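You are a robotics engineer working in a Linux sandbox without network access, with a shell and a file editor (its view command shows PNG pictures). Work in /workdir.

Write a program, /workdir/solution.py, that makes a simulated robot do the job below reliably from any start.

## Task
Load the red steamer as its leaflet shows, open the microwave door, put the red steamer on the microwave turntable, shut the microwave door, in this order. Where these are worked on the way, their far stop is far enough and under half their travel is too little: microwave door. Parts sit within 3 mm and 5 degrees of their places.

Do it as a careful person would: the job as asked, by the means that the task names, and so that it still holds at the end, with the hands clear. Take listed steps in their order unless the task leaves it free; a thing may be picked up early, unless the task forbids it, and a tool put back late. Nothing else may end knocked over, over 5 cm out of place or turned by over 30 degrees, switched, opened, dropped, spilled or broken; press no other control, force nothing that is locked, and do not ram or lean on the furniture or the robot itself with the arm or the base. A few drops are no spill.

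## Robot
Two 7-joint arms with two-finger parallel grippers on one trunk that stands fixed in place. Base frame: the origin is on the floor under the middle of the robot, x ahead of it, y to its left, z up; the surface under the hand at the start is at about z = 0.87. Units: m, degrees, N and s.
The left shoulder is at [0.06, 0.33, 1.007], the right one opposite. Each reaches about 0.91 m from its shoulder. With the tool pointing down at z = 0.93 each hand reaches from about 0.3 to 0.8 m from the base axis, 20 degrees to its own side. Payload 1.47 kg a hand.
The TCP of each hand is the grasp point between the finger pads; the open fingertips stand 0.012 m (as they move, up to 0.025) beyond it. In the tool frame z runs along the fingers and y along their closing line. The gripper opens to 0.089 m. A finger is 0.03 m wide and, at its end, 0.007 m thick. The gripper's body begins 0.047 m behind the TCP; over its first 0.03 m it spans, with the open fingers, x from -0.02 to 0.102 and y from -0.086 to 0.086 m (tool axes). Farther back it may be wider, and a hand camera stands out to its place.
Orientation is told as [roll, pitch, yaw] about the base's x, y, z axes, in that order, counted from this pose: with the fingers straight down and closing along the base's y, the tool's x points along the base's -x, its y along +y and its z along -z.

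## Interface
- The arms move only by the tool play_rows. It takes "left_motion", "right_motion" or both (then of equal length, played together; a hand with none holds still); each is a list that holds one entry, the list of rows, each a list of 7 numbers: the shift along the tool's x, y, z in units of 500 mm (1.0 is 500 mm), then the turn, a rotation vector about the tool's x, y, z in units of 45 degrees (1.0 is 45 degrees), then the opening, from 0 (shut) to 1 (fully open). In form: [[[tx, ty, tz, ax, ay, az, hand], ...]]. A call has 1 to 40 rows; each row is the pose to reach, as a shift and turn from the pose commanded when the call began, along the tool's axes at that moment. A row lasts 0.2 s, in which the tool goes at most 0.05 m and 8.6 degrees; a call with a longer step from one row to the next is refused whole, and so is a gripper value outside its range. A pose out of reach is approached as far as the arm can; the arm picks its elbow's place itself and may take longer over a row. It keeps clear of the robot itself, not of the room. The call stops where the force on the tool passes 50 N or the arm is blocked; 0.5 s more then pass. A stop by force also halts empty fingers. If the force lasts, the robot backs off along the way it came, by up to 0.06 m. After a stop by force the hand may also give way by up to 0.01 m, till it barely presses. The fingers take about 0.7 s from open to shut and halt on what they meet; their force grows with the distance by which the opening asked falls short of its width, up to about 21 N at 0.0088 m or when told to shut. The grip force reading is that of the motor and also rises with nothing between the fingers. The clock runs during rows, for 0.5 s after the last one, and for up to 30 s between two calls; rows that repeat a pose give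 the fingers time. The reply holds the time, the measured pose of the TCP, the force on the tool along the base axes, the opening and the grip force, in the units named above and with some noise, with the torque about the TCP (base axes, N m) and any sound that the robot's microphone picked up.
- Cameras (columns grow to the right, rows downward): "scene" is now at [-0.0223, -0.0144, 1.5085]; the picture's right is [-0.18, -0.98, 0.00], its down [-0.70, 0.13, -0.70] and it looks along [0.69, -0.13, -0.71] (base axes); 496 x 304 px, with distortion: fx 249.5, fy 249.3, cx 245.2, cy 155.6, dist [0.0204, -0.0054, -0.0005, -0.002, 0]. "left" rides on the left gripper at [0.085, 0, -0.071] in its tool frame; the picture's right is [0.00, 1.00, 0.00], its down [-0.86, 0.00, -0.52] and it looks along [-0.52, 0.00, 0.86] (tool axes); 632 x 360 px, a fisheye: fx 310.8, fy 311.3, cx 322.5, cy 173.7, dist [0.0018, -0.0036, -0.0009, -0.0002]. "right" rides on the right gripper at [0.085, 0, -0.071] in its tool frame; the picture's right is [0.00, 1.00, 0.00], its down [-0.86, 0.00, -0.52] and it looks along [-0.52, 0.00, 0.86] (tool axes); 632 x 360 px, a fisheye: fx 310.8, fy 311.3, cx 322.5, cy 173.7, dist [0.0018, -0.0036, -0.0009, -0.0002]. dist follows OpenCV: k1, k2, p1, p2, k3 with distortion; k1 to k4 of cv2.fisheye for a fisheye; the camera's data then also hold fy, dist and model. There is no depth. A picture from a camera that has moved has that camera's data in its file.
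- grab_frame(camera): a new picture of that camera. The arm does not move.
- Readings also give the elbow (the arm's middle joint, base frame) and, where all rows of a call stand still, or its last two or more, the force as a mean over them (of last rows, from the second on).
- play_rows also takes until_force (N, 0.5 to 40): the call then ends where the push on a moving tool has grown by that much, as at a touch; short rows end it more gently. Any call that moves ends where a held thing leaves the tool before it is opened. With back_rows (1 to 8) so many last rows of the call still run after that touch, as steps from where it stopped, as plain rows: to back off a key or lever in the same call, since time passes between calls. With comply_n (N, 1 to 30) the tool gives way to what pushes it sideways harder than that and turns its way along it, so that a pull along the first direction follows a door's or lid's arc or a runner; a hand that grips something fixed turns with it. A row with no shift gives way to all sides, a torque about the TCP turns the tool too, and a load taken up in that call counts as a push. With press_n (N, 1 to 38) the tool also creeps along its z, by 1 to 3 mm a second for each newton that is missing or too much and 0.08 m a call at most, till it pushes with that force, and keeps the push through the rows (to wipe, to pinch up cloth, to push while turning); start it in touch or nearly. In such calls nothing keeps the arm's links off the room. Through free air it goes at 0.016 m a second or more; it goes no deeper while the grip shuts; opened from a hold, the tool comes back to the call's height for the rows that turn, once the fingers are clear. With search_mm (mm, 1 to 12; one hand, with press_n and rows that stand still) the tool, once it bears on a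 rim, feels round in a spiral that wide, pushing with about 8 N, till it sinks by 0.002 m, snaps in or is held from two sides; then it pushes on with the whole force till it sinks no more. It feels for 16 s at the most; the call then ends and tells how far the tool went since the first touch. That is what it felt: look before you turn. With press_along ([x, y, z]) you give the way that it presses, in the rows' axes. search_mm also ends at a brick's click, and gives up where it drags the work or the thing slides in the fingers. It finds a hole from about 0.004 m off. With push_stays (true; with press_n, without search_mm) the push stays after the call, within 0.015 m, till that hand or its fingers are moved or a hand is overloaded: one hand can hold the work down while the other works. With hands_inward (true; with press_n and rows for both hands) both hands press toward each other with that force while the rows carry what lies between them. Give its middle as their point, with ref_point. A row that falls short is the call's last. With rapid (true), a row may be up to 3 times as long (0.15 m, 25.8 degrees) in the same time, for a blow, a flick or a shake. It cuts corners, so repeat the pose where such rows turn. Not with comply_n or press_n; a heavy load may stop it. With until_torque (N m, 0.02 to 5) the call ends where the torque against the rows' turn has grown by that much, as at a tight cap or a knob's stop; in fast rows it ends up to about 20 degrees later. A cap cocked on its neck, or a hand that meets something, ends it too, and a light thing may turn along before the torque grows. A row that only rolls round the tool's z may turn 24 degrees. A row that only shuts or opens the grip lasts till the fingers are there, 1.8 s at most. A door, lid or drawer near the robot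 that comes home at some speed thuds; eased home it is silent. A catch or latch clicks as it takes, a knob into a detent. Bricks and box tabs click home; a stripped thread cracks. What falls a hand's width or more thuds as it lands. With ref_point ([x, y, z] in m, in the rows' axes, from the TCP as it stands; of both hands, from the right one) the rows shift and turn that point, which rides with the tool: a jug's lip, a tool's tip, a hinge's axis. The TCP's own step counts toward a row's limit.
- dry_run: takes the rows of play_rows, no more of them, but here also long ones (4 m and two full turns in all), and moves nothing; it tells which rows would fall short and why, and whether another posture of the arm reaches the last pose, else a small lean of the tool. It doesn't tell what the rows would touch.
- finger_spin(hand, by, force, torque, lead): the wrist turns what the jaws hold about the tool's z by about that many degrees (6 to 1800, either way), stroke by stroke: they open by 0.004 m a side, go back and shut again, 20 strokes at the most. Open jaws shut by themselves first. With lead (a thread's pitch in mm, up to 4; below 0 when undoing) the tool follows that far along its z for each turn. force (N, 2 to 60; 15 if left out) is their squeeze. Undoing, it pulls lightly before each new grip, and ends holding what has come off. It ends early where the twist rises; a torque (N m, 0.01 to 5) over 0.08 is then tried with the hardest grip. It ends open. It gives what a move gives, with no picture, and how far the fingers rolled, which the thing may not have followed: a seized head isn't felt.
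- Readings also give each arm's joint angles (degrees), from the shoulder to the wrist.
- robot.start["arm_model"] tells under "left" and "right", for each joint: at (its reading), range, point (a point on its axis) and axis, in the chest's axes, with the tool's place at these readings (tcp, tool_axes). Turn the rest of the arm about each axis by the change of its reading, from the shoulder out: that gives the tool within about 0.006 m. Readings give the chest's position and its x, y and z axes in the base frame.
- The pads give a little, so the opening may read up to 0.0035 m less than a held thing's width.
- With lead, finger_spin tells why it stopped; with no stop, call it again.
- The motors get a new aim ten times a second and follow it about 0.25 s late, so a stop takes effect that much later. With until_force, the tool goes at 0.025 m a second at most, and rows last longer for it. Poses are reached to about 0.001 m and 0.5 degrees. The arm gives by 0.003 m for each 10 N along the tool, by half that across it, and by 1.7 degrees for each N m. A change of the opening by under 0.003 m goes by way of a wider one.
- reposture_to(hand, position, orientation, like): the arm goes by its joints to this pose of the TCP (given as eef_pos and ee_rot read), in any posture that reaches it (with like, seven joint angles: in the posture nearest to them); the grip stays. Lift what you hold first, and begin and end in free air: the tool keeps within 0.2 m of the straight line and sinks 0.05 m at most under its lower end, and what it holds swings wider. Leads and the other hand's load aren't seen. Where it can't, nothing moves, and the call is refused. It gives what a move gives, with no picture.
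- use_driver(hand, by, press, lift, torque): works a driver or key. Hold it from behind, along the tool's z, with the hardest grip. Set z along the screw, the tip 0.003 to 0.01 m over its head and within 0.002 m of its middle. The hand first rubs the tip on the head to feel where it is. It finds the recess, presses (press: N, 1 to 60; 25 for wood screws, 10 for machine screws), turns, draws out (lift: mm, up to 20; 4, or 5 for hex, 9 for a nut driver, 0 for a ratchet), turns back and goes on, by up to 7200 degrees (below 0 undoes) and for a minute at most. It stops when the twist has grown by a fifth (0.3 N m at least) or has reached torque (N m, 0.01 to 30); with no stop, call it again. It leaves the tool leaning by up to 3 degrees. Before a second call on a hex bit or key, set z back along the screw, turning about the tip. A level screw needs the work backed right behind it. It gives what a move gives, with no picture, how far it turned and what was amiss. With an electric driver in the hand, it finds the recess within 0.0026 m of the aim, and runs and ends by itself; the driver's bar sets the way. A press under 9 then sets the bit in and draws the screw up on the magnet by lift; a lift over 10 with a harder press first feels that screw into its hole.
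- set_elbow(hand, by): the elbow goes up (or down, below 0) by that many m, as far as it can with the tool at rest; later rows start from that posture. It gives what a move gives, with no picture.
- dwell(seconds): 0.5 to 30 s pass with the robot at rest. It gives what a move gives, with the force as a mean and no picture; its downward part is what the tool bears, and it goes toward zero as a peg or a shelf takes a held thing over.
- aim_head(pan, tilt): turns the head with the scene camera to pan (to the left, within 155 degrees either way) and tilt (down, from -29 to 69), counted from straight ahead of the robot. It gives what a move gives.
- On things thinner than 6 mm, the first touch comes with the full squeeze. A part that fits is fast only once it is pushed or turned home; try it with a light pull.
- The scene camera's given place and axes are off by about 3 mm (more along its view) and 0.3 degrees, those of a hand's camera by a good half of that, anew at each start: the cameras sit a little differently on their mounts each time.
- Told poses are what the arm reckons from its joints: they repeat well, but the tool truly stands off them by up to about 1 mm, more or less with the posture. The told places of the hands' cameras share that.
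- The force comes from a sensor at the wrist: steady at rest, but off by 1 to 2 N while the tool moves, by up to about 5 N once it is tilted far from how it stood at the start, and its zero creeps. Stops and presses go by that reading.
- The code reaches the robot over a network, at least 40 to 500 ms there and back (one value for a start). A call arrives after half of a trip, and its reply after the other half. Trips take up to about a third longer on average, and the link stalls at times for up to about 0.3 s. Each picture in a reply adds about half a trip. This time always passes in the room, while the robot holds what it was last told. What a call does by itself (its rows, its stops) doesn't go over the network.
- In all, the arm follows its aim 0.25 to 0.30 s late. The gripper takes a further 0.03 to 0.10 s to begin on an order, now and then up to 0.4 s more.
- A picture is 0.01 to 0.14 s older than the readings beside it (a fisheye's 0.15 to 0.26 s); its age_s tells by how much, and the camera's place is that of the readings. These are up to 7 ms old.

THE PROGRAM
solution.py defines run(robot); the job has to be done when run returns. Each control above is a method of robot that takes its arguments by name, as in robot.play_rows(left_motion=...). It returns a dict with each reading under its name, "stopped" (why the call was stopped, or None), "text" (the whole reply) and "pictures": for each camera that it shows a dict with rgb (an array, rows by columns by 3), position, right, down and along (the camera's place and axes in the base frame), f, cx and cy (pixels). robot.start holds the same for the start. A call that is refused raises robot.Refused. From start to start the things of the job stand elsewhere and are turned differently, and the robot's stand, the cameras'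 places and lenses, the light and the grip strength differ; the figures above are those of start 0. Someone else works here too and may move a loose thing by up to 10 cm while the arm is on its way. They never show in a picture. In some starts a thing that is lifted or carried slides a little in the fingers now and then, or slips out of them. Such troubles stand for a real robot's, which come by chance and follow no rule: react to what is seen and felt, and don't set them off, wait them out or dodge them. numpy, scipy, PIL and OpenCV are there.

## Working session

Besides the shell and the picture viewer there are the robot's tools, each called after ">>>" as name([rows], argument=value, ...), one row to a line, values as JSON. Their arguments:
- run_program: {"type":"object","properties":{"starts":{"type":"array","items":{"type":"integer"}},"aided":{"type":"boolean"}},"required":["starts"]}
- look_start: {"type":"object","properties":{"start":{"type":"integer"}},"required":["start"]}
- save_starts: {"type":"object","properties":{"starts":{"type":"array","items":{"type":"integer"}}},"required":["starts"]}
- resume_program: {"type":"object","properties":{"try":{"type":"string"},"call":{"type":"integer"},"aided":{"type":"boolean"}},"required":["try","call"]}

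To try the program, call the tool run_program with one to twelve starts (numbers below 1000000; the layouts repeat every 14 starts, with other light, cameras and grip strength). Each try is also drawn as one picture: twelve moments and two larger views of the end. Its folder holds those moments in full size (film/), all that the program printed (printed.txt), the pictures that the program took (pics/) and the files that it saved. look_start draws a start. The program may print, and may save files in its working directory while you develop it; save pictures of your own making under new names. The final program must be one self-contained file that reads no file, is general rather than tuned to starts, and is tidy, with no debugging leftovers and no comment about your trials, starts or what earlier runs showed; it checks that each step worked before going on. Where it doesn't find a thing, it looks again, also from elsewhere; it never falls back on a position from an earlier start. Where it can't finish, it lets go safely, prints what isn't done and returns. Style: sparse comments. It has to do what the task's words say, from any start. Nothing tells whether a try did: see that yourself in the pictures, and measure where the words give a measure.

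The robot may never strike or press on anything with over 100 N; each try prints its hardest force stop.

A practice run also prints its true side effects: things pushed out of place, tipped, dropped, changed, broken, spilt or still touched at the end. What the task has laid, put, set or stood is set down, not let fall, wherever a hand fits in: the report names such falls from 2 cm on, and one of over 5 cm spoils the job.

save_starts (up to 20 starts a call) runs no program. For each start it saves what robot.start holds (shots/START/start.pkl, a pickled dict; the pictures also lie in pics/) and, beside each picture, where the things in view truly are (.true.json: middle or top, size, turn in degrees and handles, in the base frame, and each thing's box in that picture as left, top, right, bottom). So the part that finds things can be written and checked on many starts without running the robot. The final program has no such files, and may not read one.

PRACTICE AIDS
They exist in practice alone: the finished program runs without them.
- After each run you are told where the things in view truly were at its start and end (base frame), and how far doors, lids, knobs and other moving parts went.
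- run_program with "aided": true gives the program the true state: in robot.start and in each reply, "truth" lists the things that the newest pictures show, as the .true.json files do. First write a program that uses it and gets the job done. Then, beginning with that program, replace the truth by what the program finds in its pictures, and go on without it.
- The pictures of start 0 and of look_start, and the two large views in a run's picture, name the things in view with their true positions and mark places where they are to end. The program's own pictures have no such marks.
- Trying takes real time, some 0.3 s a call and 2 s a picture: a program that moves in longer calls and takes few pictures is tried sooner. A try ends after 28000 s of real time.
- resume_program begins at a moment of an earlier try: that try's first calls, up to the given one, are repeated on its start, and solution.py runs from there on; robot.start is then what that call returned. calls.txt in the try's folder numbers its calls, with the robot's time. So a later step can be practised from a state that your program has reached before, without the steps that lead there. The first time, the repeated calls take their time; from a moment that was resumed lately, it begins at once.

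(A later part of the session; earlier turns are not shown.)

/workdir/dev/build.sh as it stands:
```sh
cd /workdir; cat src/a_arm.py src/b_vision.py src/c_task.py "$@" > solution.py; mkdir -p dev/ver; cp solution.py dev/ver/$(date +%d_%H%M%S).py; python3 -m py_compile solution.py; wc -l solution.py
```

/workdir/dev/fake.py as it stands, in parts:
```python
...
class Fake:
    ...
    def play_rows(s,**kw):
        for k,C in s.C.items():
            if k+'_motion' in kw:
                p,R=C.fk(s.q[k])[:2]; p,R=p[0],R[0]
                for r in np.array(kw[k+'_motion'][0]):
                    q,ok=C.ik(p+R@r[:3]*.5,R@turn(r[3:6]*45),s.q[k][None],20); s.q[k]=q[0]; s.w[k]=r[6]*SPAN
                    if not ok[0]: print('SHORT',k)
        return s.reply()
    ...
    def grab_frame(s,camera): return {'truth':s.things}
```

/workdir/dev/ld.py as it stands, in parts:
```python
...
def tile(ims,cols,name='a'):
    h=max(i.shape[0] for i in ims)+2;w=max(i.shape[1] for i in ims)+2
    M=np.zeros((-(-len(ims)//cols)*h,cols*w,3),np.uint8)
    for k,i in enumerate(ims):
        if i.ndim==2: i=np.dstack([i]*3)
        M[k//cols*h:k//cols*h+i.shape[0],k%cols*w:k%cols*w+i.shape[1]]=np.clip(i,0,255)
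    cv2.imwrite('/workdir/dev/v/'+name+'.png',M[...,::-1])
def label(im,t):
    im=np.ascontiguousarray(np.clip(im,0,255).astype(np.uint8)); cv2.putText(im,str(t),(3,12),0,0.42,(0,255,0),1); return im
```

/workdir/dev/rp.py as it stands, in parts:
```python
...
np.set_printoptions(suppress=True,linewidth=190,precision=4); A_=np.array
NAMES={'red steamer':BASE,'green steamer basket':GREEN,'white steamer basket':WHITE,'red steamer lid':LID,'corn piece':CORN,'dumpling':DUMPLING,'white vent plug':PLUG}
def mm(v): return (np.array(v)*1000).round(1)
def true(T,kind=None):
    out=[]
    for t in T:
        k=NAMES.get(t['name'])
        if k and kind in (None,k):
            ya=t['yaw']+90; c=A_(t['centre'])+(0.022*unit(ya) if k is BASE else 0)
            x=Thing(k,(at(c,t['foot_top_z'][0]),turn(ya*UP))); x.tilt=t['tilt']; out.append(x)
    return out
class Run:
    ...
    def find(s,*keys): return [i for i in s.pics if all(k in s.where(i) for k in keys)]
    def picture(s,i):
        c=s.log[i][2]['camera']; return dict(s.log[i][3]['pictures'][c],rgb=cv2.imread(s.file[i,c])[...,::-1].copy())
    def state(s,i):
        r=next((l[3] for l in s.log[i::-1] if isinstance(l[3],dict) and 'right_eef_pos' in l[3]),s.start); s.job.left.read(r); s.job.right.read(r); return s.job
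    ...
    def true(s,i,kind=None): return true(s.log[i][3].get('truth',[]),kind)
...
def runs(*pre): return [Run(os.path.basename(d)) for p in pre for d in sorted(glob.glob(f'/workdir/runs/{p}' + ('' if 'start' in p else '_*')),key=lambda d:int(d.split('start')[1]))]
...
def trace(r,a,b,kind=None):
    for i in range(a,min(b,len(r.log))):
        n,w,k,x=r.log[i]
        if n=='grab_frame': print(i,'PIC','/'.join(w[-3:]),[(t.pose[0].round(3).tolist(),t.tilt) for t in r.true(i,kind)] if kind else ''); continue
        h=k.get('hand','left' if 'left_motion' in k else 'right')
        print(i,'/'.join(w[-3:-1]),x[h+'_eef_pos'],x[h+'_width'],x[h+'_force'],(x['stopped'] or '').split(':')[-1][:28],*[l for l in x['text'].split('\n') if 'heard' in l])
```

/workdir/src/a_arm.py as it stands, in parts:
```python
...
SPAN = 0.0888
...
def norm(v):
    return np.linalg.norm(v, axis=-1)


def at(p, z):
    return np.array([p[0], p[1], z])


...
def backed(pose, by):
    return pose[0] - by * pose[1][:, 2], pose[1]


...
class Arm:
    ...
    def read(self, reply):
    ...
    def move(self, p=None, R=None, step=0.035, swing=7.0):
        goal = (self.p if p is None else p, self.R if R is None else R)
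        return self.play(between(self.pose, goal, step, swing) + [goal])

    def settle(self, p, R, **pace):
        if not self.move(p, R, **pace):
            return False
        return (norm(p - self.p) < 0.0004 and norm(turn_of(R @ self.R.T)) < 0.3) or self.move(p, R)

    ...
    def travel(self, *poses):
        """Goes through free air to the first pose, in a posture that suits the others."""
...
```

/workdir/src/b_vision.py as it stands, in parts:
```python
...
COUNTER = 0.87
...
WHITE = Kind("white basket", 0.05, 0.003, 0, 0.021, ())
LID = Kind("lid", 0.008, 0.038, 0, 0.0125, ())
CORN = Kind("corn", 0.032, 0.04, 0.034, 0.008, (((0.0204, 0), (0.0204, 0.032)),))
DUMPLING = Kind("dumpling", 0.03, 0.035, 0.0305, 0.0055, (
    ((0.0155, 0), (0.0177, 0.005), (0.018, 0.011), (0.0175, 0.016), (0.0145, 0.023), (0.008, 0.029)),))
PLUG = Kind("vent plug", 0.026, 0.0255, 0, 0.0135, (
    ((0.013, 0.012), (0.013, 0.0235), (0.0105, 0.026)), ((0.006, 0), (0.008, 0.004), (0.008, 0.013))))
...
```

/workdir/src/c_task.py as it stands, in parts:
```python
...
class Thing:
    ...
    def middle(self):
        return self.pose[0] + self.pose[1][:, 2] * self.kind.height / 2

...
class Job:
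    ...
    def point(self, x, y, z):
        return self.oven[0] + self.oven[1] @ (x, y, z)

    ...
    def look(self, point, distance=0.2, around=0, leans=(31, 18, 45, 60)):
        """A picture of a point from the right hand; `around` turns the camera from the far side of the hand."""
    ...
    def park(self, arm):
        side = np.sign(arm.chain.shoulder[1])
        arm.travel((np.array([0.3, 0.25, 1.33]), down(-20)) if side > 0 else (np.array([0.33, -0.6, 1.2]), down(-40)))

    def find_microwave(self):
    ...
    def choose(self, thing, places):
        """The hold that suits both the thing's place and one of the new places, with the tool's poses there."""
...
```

```bash
cd /workdir && export OMP_NUM_THREADS=1 && cat > dev/t.py <<'E'
exec(open('/workdir/dev/rp.py').read())
for r in runs('021'):
    out=[]
    for i,(n,w,k,x) in enumerate(r.log):
        if w[-3:-1]==['pick','grip']:
            out.append(f"{i}:{k['right_motion'][0][0][6]*SPAN*1000:.1f}>{x['right_width']*1000:.1f}/{x['right_gripper_force']}")
    print(r.name,*out)
r=Run('021_start1'); i=[i for i,(n,w,k,x) in enumerate(r.log) if w[-3:-1]==['pick','grip'] and abs(k['right_motion'][0][0][6]*SPAN-.0305)<1e-4][0]
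trace(r,i-6,i+60)
E
python3 dev/t.py
```

```text
021_start1 69:0.0>2.9/23.5 92:0.0>2.9/23.3 120:34.0>39.3/15.0 143:34.0>39.3/14.7 166:34.0>39.5/14.4 190:34.0>39.3/14.4 214:0.0>2.9/23.6 242:30.5>30.7/2.9 243:49.0>48.4/0.0 257:30.5>31.7/1.9 280:30.5>28.1/16.6 281:49.0>48.9/0.0 296:30.5>30.4/1.0 297:49.0>49.1/0.1 310:30.5>30.4/1.7 311:49.0>49.1/0.0 326:30.5>31.2/1.2 327:49.0>49.1/0.0 342:30.5>30.7/1.4 343:49.0>48.9/0.1 358:30.5>30.7/0.8 359:49.0>49.7/0.0 374:30.5>31.2/0.8 375:49.0>48.9/0.0 390:30.5>31.7/1.3 391:49.0>49.1/0.2 406:30.5>30.4/1.0 407:49.0>49.1/0.0 422:30.5>31.2/1.5 423:49.0>48.9/0.1 438:30.5>31.2/0.3 439:49.0>48.9/0.1 454:30.5>30.7/0.9 455:49.0>48.9/0.0
021_start3 70:0.0>3.0/25.0 82:0.0>3.0/24.8 108:0.0>3.0/25.1 134:34.0>39.2/17.5 158:34.0>39.2/15.5 181:34.0>38.9/15.2 205:34.0>39.6/16.4 228:0.0>3.0/25.0 255:30.5>31.4/2.4 279:30.5>30.7/3.3 280:49.0>49.2/0.0 295:30.5>30.7/1.6 296:49.0>48.8/0.0 311:30.5>30.3/1.8 312:49.0>49.2/0.0 327:30.5>30.3/1.8 328:49.0>49.2/0.0 342:30.5>30.3/1.3 343:49.0>49.2/0.2 358:30.5>30.3/1.5 359:49.0>49.2/0.0 374:30.5>30.3/1.6 375:49.0>49.2/0.1 390:30.5>30.0/2.2 391:49.0>49.2/0.0 406:30.5>30.0/1.4 407:49.0>49.2/0.0 422:30.5>30.0/1.4 423:49.0>49.2/0.0 437:30.5>30.0/2.2 438:49.0>48.8/0.0 453:30.5>30.3/1.9 454:49.0>49.2/0.1 469:30.5>30.3/1.1 470:49.0>49.2/0.0
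021_start4 74:0.0>2.7/23.0 98:0.0>2.7/23.3 125:34.0>39.6/14.8 149:34.0>39.2/14.4 185:34.0>38.8/14.6 208:34.0>39.6/15.1 235:34.0>39.6/14.9 259:0.0>2.7/22.9 337:0.0>2.7/22.9 364:30.5>32.4/4.1 365:49.0>48.8/0.0 380:30.5>31.6/2.2 405:30.5>31.2/3.0 406:49.0>49.2/0.0 420:30.5>31.2/3.3 421:49.0>48.8/0.1 436:30.5>32.0/3.5 437:49.0>49.6/0.0 452:30.5>31.2/2.7 453:49.0>48.8/0.2 468:30.5>31.2/2.4 469:49.0>48.8/0.1 483:30.5>31.2/3.0 484:49.0>48.8/0.1 499:30.5>31.2/2.3 500:49.0>48.8/0.0 514:30.5>31.2/2.1 515:49.0>48.8/0.1 530:30.5>31.2/2.6 531:49.0>48.8/0.1 546:30.5>31.2/2.4 547:49.0>48.8/0.0 562:30.5>31.6/2.3 588:30.5>31.2/2.3 589:49.0>48.8/0.2
021_start7 66:0.0>2.7/24.9 91:0.0>2.7/24.7 118:34.0>39.3/14.0 142:34.0>39.6/15.9 166:34.0>39.3/15.5 191:34.0>39.6/13.9 214:0.0>2.7/25.3 242:30.5>31.3/2.4 243:49.0>48.8/0.1 258:30.5>32.0/3.1 259:49.0>49.6/0.1 274:30.5>31.6/2.7 300:30.5>31.6/2.6 327:30.5>32.0/2.3 351:30.5>31.3/1.5 352:49.0>49.1/0.1 366:30.5>33.7/0.0 382:30.5>30.8/7.3 383:49.0>48.8/0.0 398:30.5>30.8/1.3 399:49.0>48.8/0.0 414:30.5>31.3/2.7 415:49.0>48.8/0.0 430:30.5>30.8/1.5 431:49.0>48.8/0.0 446:30.5>30.8/1.3 447:49.0>49.6/0.0 462:30.5>31.3/1.4 463:49.0>48.8/0.0 478:30.5>30.8/2.1 479:49.0>48.8/0.1
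021_start9 70:0.0>2.7/17.3 94:0.0>2.7/17.2 121:34.0>40.0/10.9 151:34.0>39.6/9.9 174:34.0>40.0/10.7 199:34.0>40.0/9.5 225:0.0>2.7/17.0 252:30.5>32.0/3.1 278:30.5>32.4/2.0 302:30.5>32.4/2.0 325:30.5>31.6/1.2 341:30.5>31.2/1.4 342:49.0>49.2/0.0 357:30.5>31.2/1.6 358:49.0>49.2/0.0 373:30.5>31.2/1.2 374:49.0>49.2/0.0 389:30.5>31.2/1.1 390:49.0>49.2/0.1 404:30.5>31.2/0.9 405:49.0>49.2/0.0 418:30.5>31.2/1.6 419:49.0>49.2/0.1 434:30.5>31.2/1.1 435:49.0>48.8/0.1 450:30.5>31.6/1.8 476:0.0>38.0/20.0 500:0.0>25.6/20.3
021_start10 75:0.0>2.9/25.0 99:0.0>2.9/25.3 125:34.0>41.3/18.7 150:34.0>39.1/13.1 174:34.0>39.6/13.8 200:34.0>39.6/13.4 238:0.0>2.9/24.7 267:30.5>31.7/2.3 292:30.5>31.7/1.8 316:30.5>31.7/2.3 340:30.5>31.9/2.6 365:0.0>37.9/27.7 390:0.0>25.9/28.1
021_start12 71:0.0>2.9/25.2 96:0.0>2.9/25.2 122:34.0>39.1/16.9 145:34.0>39.1/17.5 168:34.0>39.1/16.2 192:34.0>39.5/17.5 218:0.0>2.9/25.1 236:0.0>2.9/25.0 314:0.0>2.9/25.1 342:30.5>33.3/0.0 343:49.0>48.8/0.0 358:30.5>30.4/2.3 359:49.0>49.2/0.0 373:30.5>30.4/1.8 374:49.0>49.2/0.1 389:30.5>31.5/1.1 390:49.0>49.2/0.1 405:30.5>30.4/2.0 406:49.0>48.8/0.1 421:30.5>30.4/2.7 422:49.0>48.8/0.1 437:30.5>30.8/2.5 438:49.0>49.2/0.2 453:30.5>31.5/1.7 454:49.0>49.2/0.2 469:30.5>30.0/2.7 470:49.0>48.5/0.0 485:30.5>31.2/2.4 486:49.0>48.8/0.0 501:30.5>32.9/6.4 502:49.0>49.6/0.1 517:30.5>30.4/2.7 518:49.0>48.8/0.0 533:30.5>30.4/2.0 534:49.0>48.8/0.0 549:30.5>30.4/2.8 550:49.0>48.8/0.1
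021_start14 69:0.0>2.7/25.5 92:0.0>2.7/25.5 119:34.0>39.7/15.5 143:34.0>39.7/16.6 169:34.0>39.7/16.0 188:34.0>39.7/15.2 212:34.0>39.7/15.9 236:0.0>2.7/25.2 263:30.5>31.6/2.3 289:30.5>30.8/3.3 290:49.0>49.7/0.0 306:30.5>30.8/2.9 307:49.0>48.9/0.0 322:30.5>31.6/2.2 341:30.5>31.6/2.2 364:30.5>31.6/2.4 388:30.5>31.3/2.9 389:49.0>48.9/0.1 404:30.5>31.6/3.0 405:49.0>49.1/0.0 420:30.5>31.6/2.2 445:0.0>38.1/27.7 469:0.0>25.7/27.9
236 settle/move [0.5588, -0.2325, 0.9611] 0.0489 [0.0, -0.2, -0.2] 
237 settle/move [0.5578, -0.2315, 0.9623] 0.0489 [0.1, 0.1, 0.0] 
238 PIC transfer/pick/view 
239 pick/touch [0.5598, -0.2317, 0.9056] 0.0489 [0.1, -0.1, -0.2] 
240 settle/move [0.5594, -0.2328, 0.9059] 0.0489 [0.0, 0.0, -0.3] 
241 settle/move [0.5583, -0.2314, 0.9051] 0.0489 [0.1, 0.0, -0.3] 
242 pick/grip [0.5583, -0.2313, 0.9053] 0.0307 [0.1, -0.3, 0.0] 
243 pick/grip [0.5583, -0.2313, 0.9053] 0.0484 [0.2, -0.2, -0.2] 
244 pick/move [0.5592, -0.2323, 0.9652] 0.0484 [-0.1, 0.0, -0.2] 
245 look/travel [0.2625, -0.3159, 1.0835] 0.0484 [0.7, 0.6, -0.3] 
246 look/grip [0.2625, -0.316, 1.0835] 0.0884 [0.6, 0.4, -0.1] 
247 PIC recheck/look/view 
248 look/travel [0.5208, -0.2401, 0.9706] 0.0884 [0.5, 0.2, -0.3] 
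249 look/grip [0.5207, -0.2403, 0.971] 0.0884 [0.4, 0.3, -0.2] 
250 PIC examine/look/view 
251 pick/travel [0.5588, -0.2317, 0.9621] 0.0884 [0.1, 0.0, -0.1] 
252 settle/move [0.5589, -0.2318, 0.9619] 0.0484 [0.1, 0.1, -0.1] 
253 PIC transfer/pick/view 
254 pick/touch [0.5595, -0.2316, 0.9061] 0.0484 [0.0, -0.2, -0.1] 
255 settle/move [0.559, -0.2327, 0.9058] 0.0484 [0.2, 0.0, 0.0] 
256 settle/move [0.5588, -0.2317, 0.9046] 0.0484 [0.1, 0.0, 0.1] 
257 pick/grip [0.5589, -0.2318, 0.9048] 0.0317 [-0.1, 0.2, 0.3] 
258 put/move [0.5582, -0.2319, 0.9754] 0.0317 [0.1, 0.1, -0.5] 
259 put/travel [0.2681, -0.3447, 1.0532] 0.0317 [-0.2, -0.4, -0.2] 
260 put/move [0.2678, -0.3441, 1.0334] 0.0317 [-0.1, -0.3, -0.1] 
261 PIC transfer/put/view 
262 settle/move [0.2678, -0.3441, 1.0335] 0.0317 [0.2, -0.2, -0.1] 
263 lower/touch [0.2685, -0.344, 0.9875] 0.0317 [0.1, -0.2, -0.2] 
264 lower/touch [0.2685, -0.3444, 0.978] 0.0317 [-0.2, 0.0, 2.4] 
265 let_go/grip [0.2683, -0.3446, 0.9768] 0.0411 [0.0, 0.0, 0.4] 
266 let_go/move [0.2686, -0.3447, 1.0363] 0.0416 [0.1, -0.1, -0.2] 
267 look/travel [0.2625, -0.3158, 1.0837] 0.0411 [0.5, 0.5, -0.7] 
268 look/grip [0.2625, -0.3159, 1.084] 0.0889 [0.6, 0.6, -0.6] 
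269 PIC recheck/look/view 
270 look/travel [0.5196, -0.2975, 0.9672] 0.0889 [0.2, 0.5, -0.6] 
271 look/grip [0.5194, -0.2976, 0.9679] 0.0889 [0.2, 0.5, -0.5] 
272 PIC examine/look/view 
273 pick/travel [0.5513, -0.2939, 0.9616] 0.0889 [0.4, -0.1, -0.5] 
274 settle/move [0.5511, -0.2936, 0.9632] 0.0489 [0.0, 0.0, -0.2] 
275 settle/move [0.5513, -0.2938, 0.9618] 0.0489 [0.0, 0.0, -0.1] 
276 PIC transfer/pick/view 
277 pick/touch [0.5511, -0.2934, 0.9055] 0.0489 [0.1, 0.2, 0.0] 
278 settle/move [0.5509, -0.2942, 0.9056] 0.0489 [0.1, 0.1, 0.1] 
279 settle/move [0.551, -0.2931, 0.9055] 0.0489 [0.0, 0.1, 0.2] 
280 pick/grip [0.5509, -0.2933, 0.9056] 0.0281 [0.0, 0.0, 0.2] 
281 pick/grip [0.5509, -0.2933, 0.9056] 0.0489 [0.1, 0.0, 0.1] 
282 pick/move [0.5517, -0.2935, 0.966] 0.0489 [0.2, 0.0, 0.0] 
283 look/travel [0.2621, -0.3165, 1.0834] 0.0489 [0.5, 0.4, -0.5] 
284 look/grip [0.2623, -0.3165, 1.0835] 0.0889 [0.5, 0.4, -0.3] 
285 PIC recheck/look/view 
286 look/travel [0.5202, -0.2962, 0.9708] 0.0889 [0.6, 0.5, -0.5] 
287 look/grip [0.5202, -0.2962, 0.9709] 0.0889 [0.7, 0.4, -0.3] 
288 PIC examine/look/view 
289 pick/travel [0.5509, -0.2943, 0.9624] 0.0889 [-0.1, -0.1, 0.1] 
290 settle/move [0.5512, -0.293, 0.9625] 0.0489 [0.0, 0.1, -0.1] 
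291 settle/move [0.5508, -0.2936, 0.9612] 0.0489 [0.1, 0.1, 0.0] 
292 PIC transfer/pick/view 
293 pick/touch [0.5499, -0.2938, 0.9034] 0.0489 [0.3, 0.0, -0.1] 
294 settle/move [0.5512, -0.294, 0.9037] 0.0489 [0.0, -0.1, 0.0] 
295 settle/move [0.5512, -0.2941, 0.9037] 0.0489 [0.1, -0.1, 0.0] 
296 pick/grip [0.5512, -0.2941, 0.904] 0.0304 [-0.1, -0.1, 0.3] 
297 pick/grip [0.5512, -0.2941, 0.904] 0.0491 [0.0, -0.2, 0.0] 
298 pick/move [0.5502, -0.2937, 0.963] 0.0491 [0.0, 0.0, -0.4] 
299 look/travel [0.2629, -0.3163, 1.0835] 0.0491 [0.5, 0.5, -0.2] 
300 look/grip [0.263, -0.3163, 1.0836] 0.0889 [0.5, 0.3, -0.1] 
301 PIC recheck/look/view 
```

```bash
cd /workdir && export OMP_NUM_THREADS=1 && cat > dev/story.py <<'E'
exec(open('/workdir/dev/rp.py').read())
KEY={'survey':'S','examine':'e','recheck':'r','pick':'P','put':'T','lower':'L','let_go':'o','calibrate':'c','measure_microwave':'m','measure_edge':'g','see_door':'d','unlatch':'U','push_door':'D','in_hand':'h','look':'l'}
TOP=('prepare','place_base','add_layer','fill','add_plug','open_door','carry_in','shut_door','give_up')
for r in runs(*sys.argv[1:]):
    s='';last=None;top=None
    for i,(n,w,k,x) in enumerate(r.log):
        t=next((a for a in w if a in TOP),None)
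        if t!=top: s+=f' |{t}@{i} '; top=t; last=None
        c=[KEY[a] for a in w if a in KEY]; c=[a for a in c if a!='l'] or c; c=c[-1] if c else '.'
        if c!=last: s+=c; last=c
        if n=='grab_frame' and c in 'erl': last=None
        if isinstance(x,str): s+=f'[REFUSED@{i}]'; continue
        if x.get('stopped') and 'push' not in x['stopped'] and not ('until_force' in k and 'force' in x['stopped']): s+=f"[{x['stopped'][-30:]}@{i}]"
        for l in x['text'].split('\n'):
            if 'heard' in l: s+=f'[{l[7:20]}@{i}]'
    print(r.name,s)
E
python3 dev/story.py 021
```

```text
021_start1  |prepare@0 .Secmg |place_base@59 ePTLoe |add_layer@83 ePTLol |fill@107 rePTLorePTLorePTLorePTLor |add_layer@204 ePTLol |fill@229 rePrePTLorePrePrePreP[d pose is now the measured one@326]reP[d pose is now the measured one@342]reP[d pose is now the measured one@358]rePreP[d pose is now the measured one@390]rePreP[d pose is now the measured one@422]reP[d pose is now the measured one@438]reP[d pose is now the measured one@454]
021_start3  |prepare@0 .Secmg |place_base@57 eePToePTLoe |add_layer@97 ePTLol |fill@121 rePTLorePTLorePTLorePTLor |add_layer@219 ePTLol |fill@243 rePTLorePreP[d pose is now the measured one@295]rePrePrePrePrePrePrePrePrePrePreP
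021_start4  |prepare@0 .Secmg |place_base@61 eePTLoe |add_layer@88 ePTLol |fill@112 rePTLorePTLTLorePTLorePTLorePTLor |add_layer@248 ePTLTLorePTLol |fill@351 reP[d pose is now the measured one@364]rePTLorePrePreP[d pose is now the measured one@436]rePrePrePrePrePrePrePrePTLoreP
021_start7  |prepare@0 .Secmg |place_base@57 ePTLoe |add_layer@81 ePTLol |fill@105 rePTLorePTLorePTLorePTLor |add_layer@205 ePTLol |fill@229 rePreP[d pose is now the measured one@258]rePTLorePTLorePTLorePrePT[d pose is now the measured one@367]orePrePreP[d pose is now the measured one@414]rePrePrePreP[d pose is now the measured one@478]
021_start9  |prepare@0 .Secmg |place_base@60 ePTLoe |add_layer@84 ePTLol |fill@108 rePTLorePTLorePTLorePTLor |add_layer@214 ePTLol |fill@239 rePTLorePTLorePTLorePTorePrePrePrePrePrePrePrePTLor |add_layer@464 ePTLol |add_plug@491 ePTL[snap@508]or |open_door@515 .U
021_start10  |prepare@0 .Secmg |place_base@65 ePTLoe |add_layer@89 ePTLol |fill@113 rePTLorePTLorePTLorePTLor |add_layer@215 ePreePTLol |fill@254 rePTLorePTLorePTLorePTLor |add_layer@355 ePTLol |add_plug@380 ePTL[snap@398]or |open_door@405 .UdDd |carry_in@435 .r. |shut_door@479 D.d
021_start12  |prepare@0 .Secmg |place_base@58 eePTLoe |add_layer@84 ePTLol |fill@109 rePTLorePTLorePTLorePTLor |add_layer@207 ePT[d pose is now the measured one@219]orePTLTLorePTLol |fill@329 reP[d pose is now the measured one@342]rePrePreP[d pose is now the measured one@389]rePrePrePreP[d pose is now the measured one@453]rePreP[d pose is now the measured one@485]reP[d pose is now the measured one@501]rePrePreP
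021_start14  |prepare@0 .Secmg |place_base@59 ePTLoe |add_layer@83 ePTLol |fill@105 rePTLorePTLorePTLorPTLorePTLor |add_layer@226 ePTLol |fill@250 rePTLorePrePrePTorePTLorePTLorePreP[d pose is now the measured one@404]rePTLor |add_layer@435 ePTLol |add_plug@459 ePTL[snap@476]or |open_door@483 .U
```

```bash
cd /workdir && export OMP_NUM_THREADS=1 && sed -i "s/x\['stopped'\]\[-30:\]/x['stopped'].split(':')[-1][:22]/" dev/story.py && cat > dev/t.py <<'E'
exec(open('/workdir/dev/rp.py').read())
r=Run('021_start1'); print(r.log[326][3]['text']); print(r.log[280][3]['text'][:200])
r=Run('021_start12'); print(r.log[219][3]['stopped']); trace(r,215,252,WHITE)
r=Run('021_start4'); trace(r,148,172); print(); trace(r,258,276,WHITE)
E
python3 dev/t.py
```

```text
time_s: 600.4
left_eef_pos: [0.2998, 0.2501, 1.33]
left_ee_rot: [-0.1, 0.0, 160.0]
left_force: [0.1, 0.1, 0.7]
left_mean force: [0.2, 0.0, 0.68]
left_ft_torque: [-0.02, 0.04, 0.01]
left_width: 0.0889
left_gripper_force: 0.1
left_joint angles: [15.4, -18.2, 1.8, 69.3, 0.6, 128.8, -2.5]
left_elbow: [0.02, 0.3391, 1.302]
right_eef_pos: [0.5511, -0.2956, 0.9044]
right_ee_rot: [0.0, 0.2, 179.7]
right_force: [0.2, 0.0, 0.0]
right_mean force: [0.17, 0.09, -0.01]
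right_ft_torque: [-0.01, 0.03, 0.01]
right_width: 0.0312
right_gripper_force: 1.2
right_joint angles: [3.7, 8.0, 0.4, 118.0, -0.1, 53.8, 4.4]
right_elbow: [0.153, -0.324, 1.2899]
right joints allow a turn about the tool's z of: [170.0, -180.0]
chest position: [0.0, 0.0001, 1.0068]
chest axes: [[1.0, 0.0, 0.0], [0.0, 1.0, 0.0], [0.0, 0.0, 1.0]]
head pan, tilt: [-8.1, 44.6]
stopped in row 3 (right hand): the held thing left the tool; the commanded pose is now the measured one
time_s: 517.6
left_eef_pos: [0.2998, 0.25, 1.33]
left_ee_rot: [-0.1, 0.0, 160.0]
left_force: [0.2, 0.2, 0.9]
left_mean force: [-0.03, 0.26, 0.8]
left_ft_torque: [-0.03, 0.06, 0.01]
left_width: 0.0889

stopped in row 7 (right hand): the held thing left the tool; the commanded pose is now the measured one
215 pick/touch [0.2399, -0.732, 0.9201] 0.0163 [0.2, -0.3, 0.2] 
216 settle/move [0.24, -0.732, 0.9204] 0.0163 [0.3, -0.3, 0.3] 
217 settle/move [0.2412, -0.7332, 0.9199] 0.0163 [0.5, -0.6, 0.2] 
218 pick/grip [0.2412, -0.733, 0.9202] 0.0029 [0.8, -0.7, 0.0] 
219 put/move [0.2417, -0.733, 0.9905] 0.0 [0.3, -0.3, 0.3]  the held thing left the too
220 let_go/grip [0.2417, -0.733, 0.9905] 0.008 [0.4, -0.1, 0.2] 
221 let_go/move [0.2415, -0.7331, 1.0504] 0.008 [0.6, -0.6, 0.2] 
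222 look/travel [0.2602, -0.3161, 1.039] 0.008 [0.3, -0.4, 0.0] 
223 look/grip [0.2602, -0.316, 1.0392] 0.0883 [0.2, -0.6, 0.1] 
224 PIC recheck/look/view [([0.309, -0.728, 0.874], 0)]
225 look/travel [0.2602, -0.3161, 1.0891] 0.0883 [0.3, -0.6, -0.2] 
226 look/travel [0.2895, -0.6997, 1.0299] 0.0883 [0.2, -0.2, 0.2] 
227 look/grip [0.2896, -0.6993, 1.0298] 0.0883 [0.3, -0.4, -0.2] 
228 PIC examine/look/view [([0.309, -0.728, 0.874], 0)]
229 pick/travel [0.2412, -0.7317, 0.9803] 0.0883 [0.1, -0.3, 0.0] 
230 settle/move [0.2403, -0.7301, 0.9803] 0.0173 [0.2, -0.5, 0.1] 
231 settle/move [0.2413, -0.7315, 0.98] 0.0173 [0.3, -0.5, 0.0] 
232 PIC transfer/pick/view [([0.309, -0.728, 0.874], 0)]
233 pick/touch [0.2405, -0.7316, 0.92] 0.0173 [0.2, -0.4, 0.1] 
234 settle/move [0.2405, -0.7315, 0.92] 0.0173 [-0.1, -0.5, 0.3] 
235 settle/move [0.2419, -0.7309, 0.9199] 0.0173 [0.3, -0.8, 0.0] 
236 pick/grip [0.2419, -0.7309, 0.9199] 0.0029 [0.0, -0.7, 0.2] 
237 put/move [0.2409, -0.7309, 0.9893] 0.0029 [0.3, -0.3, -1.2] 
238 put/travel [0.296, -0.3815, 1.0585] 0.0029 [0.5, -0.6, -1.2] 
239 put/move [0.2962, -0.3816, 1.0138] 0.0029 [0.0, -0.7, -1.3] 
240 PIC transfer/put/view [([0.295, -0.314, 0.962], 1)]
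241 settle/move [0.2951, -0.3817, 1.0139] 0.0029 [0.1, -0.6, -1.1] 
242 settle/move [0.296, -0.3819, 1.0134] 0.0029 [0.1, -0.4, -1.0] 
243 lower/touch [0.2957, -0.3812, 0.9939] 0.0029 [0.1, -0.5, -1.3] 
244 lower/touch [0.296, -0.3815, 0.9878] 0.0029 [0.0, -0.7, 0.8]  the force on the tool chang
245 lower/touch [0.2957, -0.3814, 0.9878] 0.0029 [0.0, -0.4, 1.4]  the force on the tool chang
246 lower/move [0.2949, -0.3806, 0.9914] 0.0029 [0.6, -0.7, -1.0] 
247 settle/move [0.2978, -0.3801, 0.9911] 0.0029 [-0.6, -0.7, -1.2] 
248 settle/move [0.2981, -0.3799, 0.9922] 0.0029 [0.0, -0.3, -1.1] 
249 lower/touch [0.2978, -0.3799, 0.9875] 0.0029 [0.1, -0.5, 1.0]  the force on the tool chang
250 lower/touch [0.298, -0.38, 0.9876] 0.0029 [0.6, -0.4, 0.4]  the force on the tool chang
251 lower/move [0.2969, -0.3801, 0.9911] 0.0029 [0.2, -0.3, -1.2] 
148 settle/move [0.7138, -0.3702, 0.9038] 0.0536 [-0.1, 0.6, 0.0] 
149 pick/grip [0.714, -0.3702, 0.9039] 0.0392 [0.1, 0.5, 1.8] 
150 put/move [0.7141, -0.3703, 0.9735] 0.0392 [-0.1, 0.7, -0.5] 
151 put/travel [0.3216, -0.339, 1.014] 0.0392 [0.4, 1.0, -0.5] 
152 put/move [0.322, -0.339, 0.9921] 0.0392 [0.1, 1.0, -0.1] 
153 PIC transfer/put/view 
154 settle/move [0.3221, -0.339, 0.9924] 0.0392 [0.2, 1.0, -0.3] 
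155 lower/touch [0.3218, -0.339, 0.9486] 0.0392 [0.0, 1.0, -0.3] 
156 lower/touch [0.3221, -0.3385, 0.9439] 0.0392 [0.1, 0.6, 0.7]  the force on the tool chang
157 lower/touch [0.3225, -0.3383, 0.9439] 0.0392 [0.1, 0.8, 0.9]  the force on the tool chang
158 lower/move [0.3222, -0.3384, 0.9479] 0.0392 [0.1, 0.8, -0.4] 
159 put/move [0.3225, -0.3385, 1.0178] 0.0392 [0.0, 1.0, -0.6] 
160 put/travel [0.7134, -0.371, 0.9779] 0.0388 [-0.1, 0.8, -0.3] 
161 put/move [0.7132, -0.3711, 0.9582] 0.0388 [0.0, 0.8, -0.7] 
162 PIC transfer/put/view 
163 settle/move [0.7132, -0.371, 0.9587] 0.0388 [0.0, 0.9, -0.5] 
164 settle/move [0.7134, -0.3698, 0.9586] 0.0388 [0.1, 1.0, -0.4] 
165 lower/touch [0.714, -0.3712, 0.9164] 0.0388 [-1.3, 0.9, 4.9] 
166 lower/touch [0.7136, -0.3712, 0.9162] 0.0388 [0.3, 0.6, 0.8]  the force on the tool chang
167 lower/touch [0.7141, -0.3711, 0.9164] 0.0388 [-0.5, 0.6, 1.6]  the force on the tool chang
168 lower/move [0.7137, -0.3711, 0.9198] 0.0388 [0.3, 0.9, -0.3] 
169 let_go/grip [0.7137, -0.3711, 0.9198] 0.0464 [0.1, 0.8, -0.2] 
170 let_go/move [0.7017, -0.37, 0.9787] 0.0464 [0.2, 0.9, 0.1] 
171 look/travel [0.4407, -0.3262, 1.1432] 0.0464 [0.4, 1.0, -0.1] 

258 settle/move [0.2325, -0.7044, 0.9188] 0.0172 [0.0, 0.7, 0.2] 
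259 pick/grip [0.2324, -0.7043, 0.9187] 0.0027 [-0.1, 0.2, 0.2] 
260 put/move [0.2327, -0.7041, 0.989] 0.0027 [-0.2, 0.7, -1.2] 
261 put/travel [0.2951, -0.3804, 1.0581] 0.0027 [0.1, 0.7, -1.4] 
262 put/move [0.295, -0.3806, 1.0145] 0.0027 [0.1, 0.9, -1.2] 
263 PIC transfer/put/view [([0.297, -0.313, 0.964], 0)]
264 settle/move [0.2951, -0.3807, 1.0137] 0.0027 [0.1, 0.9, -1.4] 
265 settle/move [0.2951, -0.381, 1.0144] 0.0027 [-0.1, 0.8, -1.2] 
266 lower/touch [0.2947, -0.3806, 0.994] 0.0027 [0.0, 0.8, -1.2] 
267 lower/touch [0.2946, -0.3807, 0.987] 0.0027 [0.2, 0.7, 0.5]  the force on the tool chang
268 lower/touch [0.2948, -0.3808, 0.987] 0.0027 [-0.3, 0.8, 0.7]  the force on the tool chang
269 lower/move [0.2949, -0.3805, 0.9906] 0.0027 [-0.1, 0.9, -1.3] 
270 settle/move [0.2961, -0.3793, 0.9914] 0.0027 [0.2, 0.3, -1.1] 
271 settle/move [0.2972, -0.3785, 0.9907] 0.0027 [0.0, -0.2, 0.0] 
272 lower/touch [0.2966, -0.3787, 0.9898] 0.0027 [-0.7, 0.2, -0.5]  the force on the tool chang
273 lower/touch [0.297, -0.3786, 0.9871] 0.0027 [-0.2, 1.3, 1.5]  the force on the tool chang
274 lower/touch [0.2962, -0.3785, 0.9867] 0.0027 [0.0, 0.8, 0.9]  the force on the tool chang
275 lower/move [0.296, -0.3776, 0.9906] 0.0027 [0.1, 1.0, -1.5] 
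```

```bash
cd /workdir && export OMP_NUM_THREADS=1 && cat > dev/slide.py <<'E'
exec(open('/workdir/dev/rp.py').read())
for r in runs(*sys.argv[1:]):
    out=[]
    for i in r.find('put'):
        g=max(k for k in range(i) if r.log[k][1][-3:-1]==['pick','grip']); n=max(k for k in r.find('pick') if k<g)
        G=r.state(g).right.pose; P=r.state(i).right.pose
        t0=min(r.true(n),key=lambda t:abs(norm((t.middle-G[0])[:2])-(0 if t.kind.solids or t.kind is LID else .068))+abs(t.middle[2]-G[0][2]))
        T=r.true(i,t0.kind)
        if not T: out.append(f'{i}:{t0.kind.name[:3]} unseen'); continue
        t1=min(T,key=lambda t:norm(t.middle-P[0]))
        d=(t1.middle-P[0])@P[1]-(t0.middle-G[0])@G[1]
        if abs(d[[0,2]]).max()>.0016 or t1.tilt>1: out.append(f'{i}:{t0.kind.name[:3]} {mm(d).tolist()} tilt{t1.tilt}')
    print(r.name,len(r.find('put')),*out)
E
python3 dev/slide.py 021; cat > dev/t.py <<'E'
exec(open('/workdir/dev/rp.py').read())
r=Run('021_start4'); print([t for t in r.log[263][3]['truth'] if 'white st' in t['name']])
r=Run('021_start10')
I=r.find('put'); 
tile([label(r.picture(i)['rgb'],str(i)) for i in [I[0],I[1],I[4],I[6],I[9],I[11],I[12]]+[r.find('pick')[-1],r.find('recheck')[-2]]],3)
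E
python3 dev/t.py
```

```text
021_start1 8 73:red [0.3, 0.6, 2.0] tilt1
021_start3 8 86:red [-0.7, -0.4, 2.2] tilt1 138:cor [-0.1, -1.2, 1.9] tilt0
021_start4 13 78:red [-1.7, -0.3, 1.8] tilt1 130:cor [-1.9, 0.2, 0.0] tilt0 162:cor [-2.6, -0.8, 11.9] tilt1 263:whi [-0.7, 2.0, 5.8] tilt0 294:whi [-0.3, 1.1, 5.5] tilt1 341:whi [-0.3, 1.3, 1.8] tilt1
021_start7 10 332:dum [1.7, -0.3, 0.7] tilt1
021_start9 13 74:red [0.5, 1.3, 2.1] tilt1
021_start10 13 129:cor [-0.2, 0.6, 2.9] tilt4 320:dum [-0.1, 0.3, 1.2] tilt2
021_start12 9 240:whi [-0.6, -0.5, 5.8] tilt1 270:whi [0.3, -1.4, 9.0] tilt0
021_start14 14
[{'name': 'white steamer basket', 'centre': [0.297, -0.313, 0.99], 'size': [0.14, 0.14, 0.05], 'yaw': 0.0, 'tilt': 0, 'foot_top_z': [0.964, 1.015]}]
```

View /workdir/dev/v/a.png

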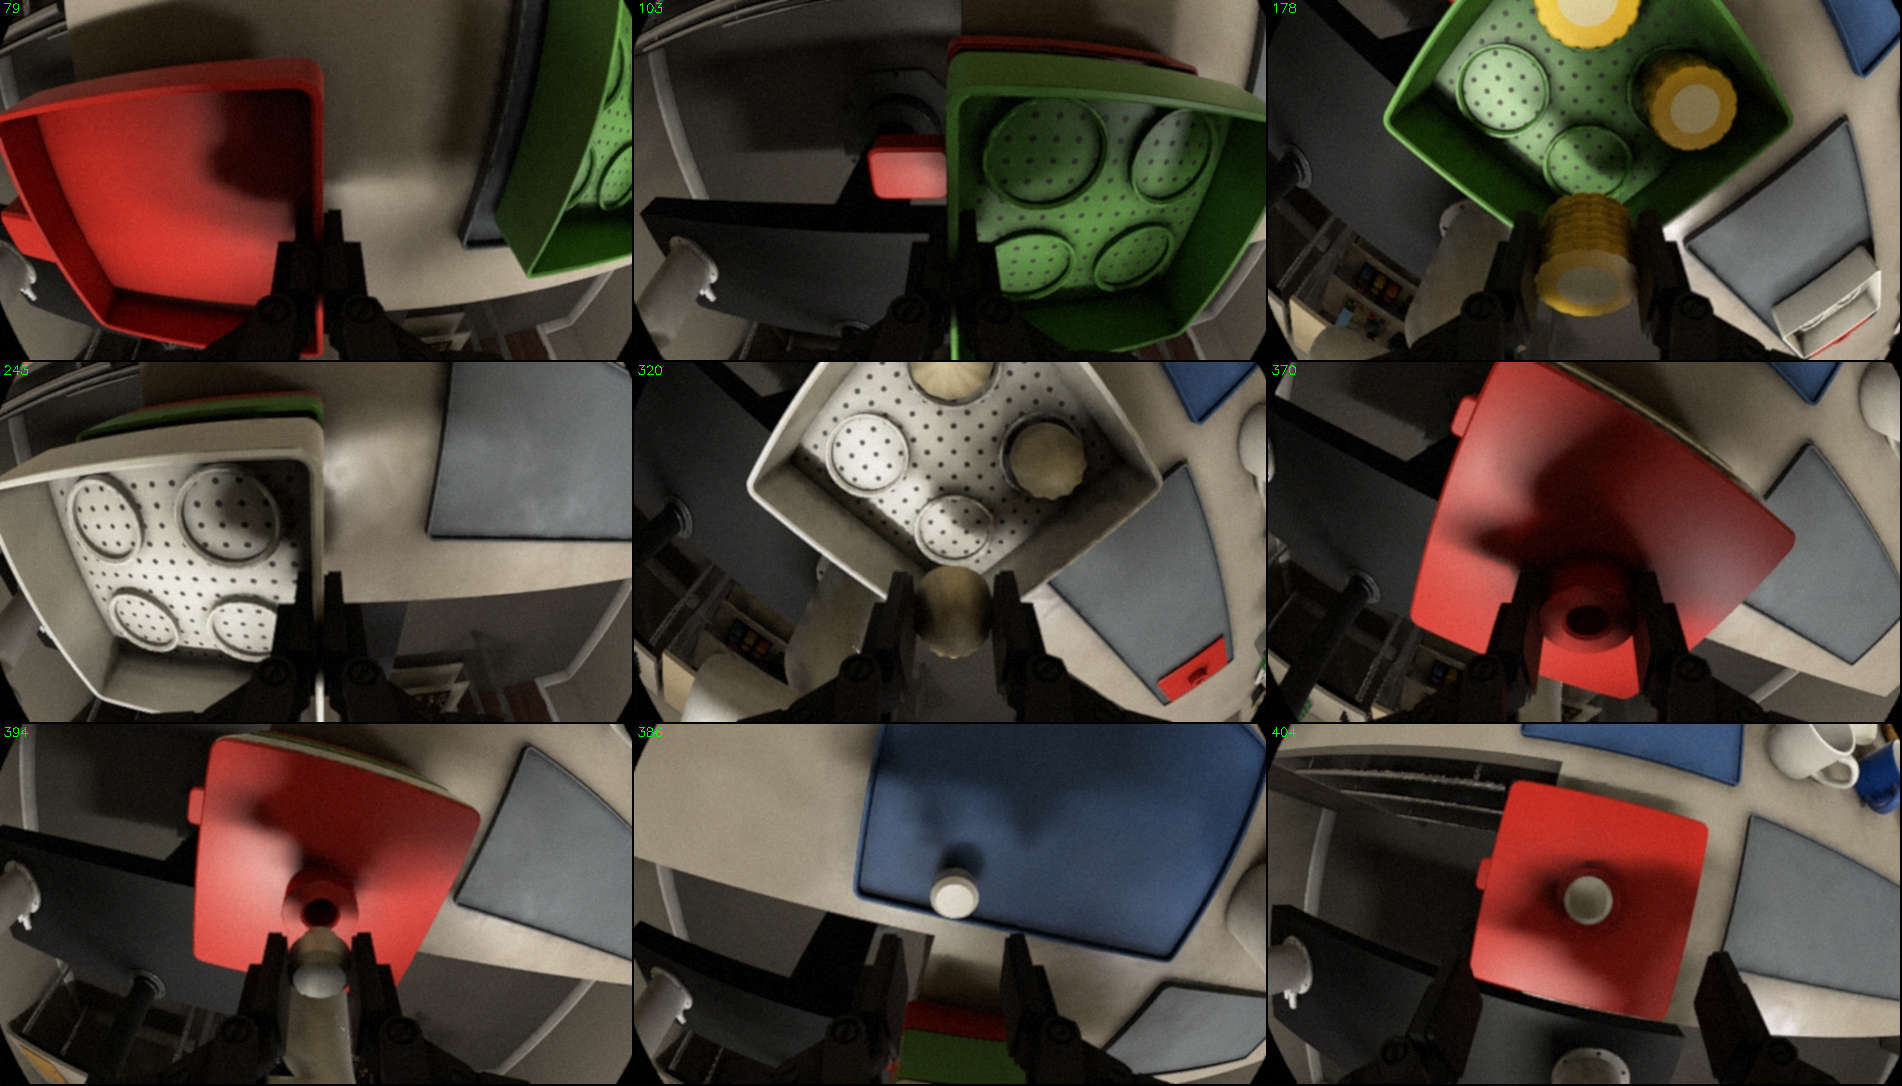

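```bash
cd /workdir
cat > dev/e15.py <<'E'


def run(robot):
    import pickle
    j=Job(robot); j.find_microwave(); j.park(j.left); A=j.right
    j.look(j.point(-0.02,-0.28,COUNTER),0.4); T=robot.grab_frame(camera='right')['truth']
    D=[t for t in T if t['name']=='dumpling']; K={'dumpling':DUMPLING,'corn piece':CORN,'white vent plug':PLUG}
    j.loose=[Thing(K[t['name']],(at(t['centre'],t['foot_top_z'][0]),np.eye(3))) for t in T if t['name'] in K]
    def g(*w):
        t=g.t; r=robot.play_rows(right_motion=[[[0]*6+[x/1000/SPAN] for x in w]]); g.t=r['time_s']; A.read(r)
        return (round(r['right_width']*1000,1),r['right_gripper_force'],round(g.t-t,1),bool(r['stopped']))
    g.t=0; log={}
    S={'A':[[30.5]],'B':[[37],[30.5]],'C':[[46,42.9,39.8,36.7,33.6,30.5]],'D':[[38.5],[34.5],[30.5]]}
    for name,t in zip(S,[t for t in j.loose if t.kind is DUMPLING]):
        gr=j.choose(t,[t.pose])[0]; A.travel(backed(gr,.06),gr); A.opening=.049; A.settle(*backed(gr,.06)); A.settle(*gr,step=.01)
        L=log[name]=[]
        for k in range(30): L.append([g(*w) for w in S[name]]); g(49)
        A.move(*backed(gr,.06))
    pickle.dump(log,open('g.pkl','wb'))
E
sh dev/build.sh dev/e15.py
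```

```text
1316 solution.py
```

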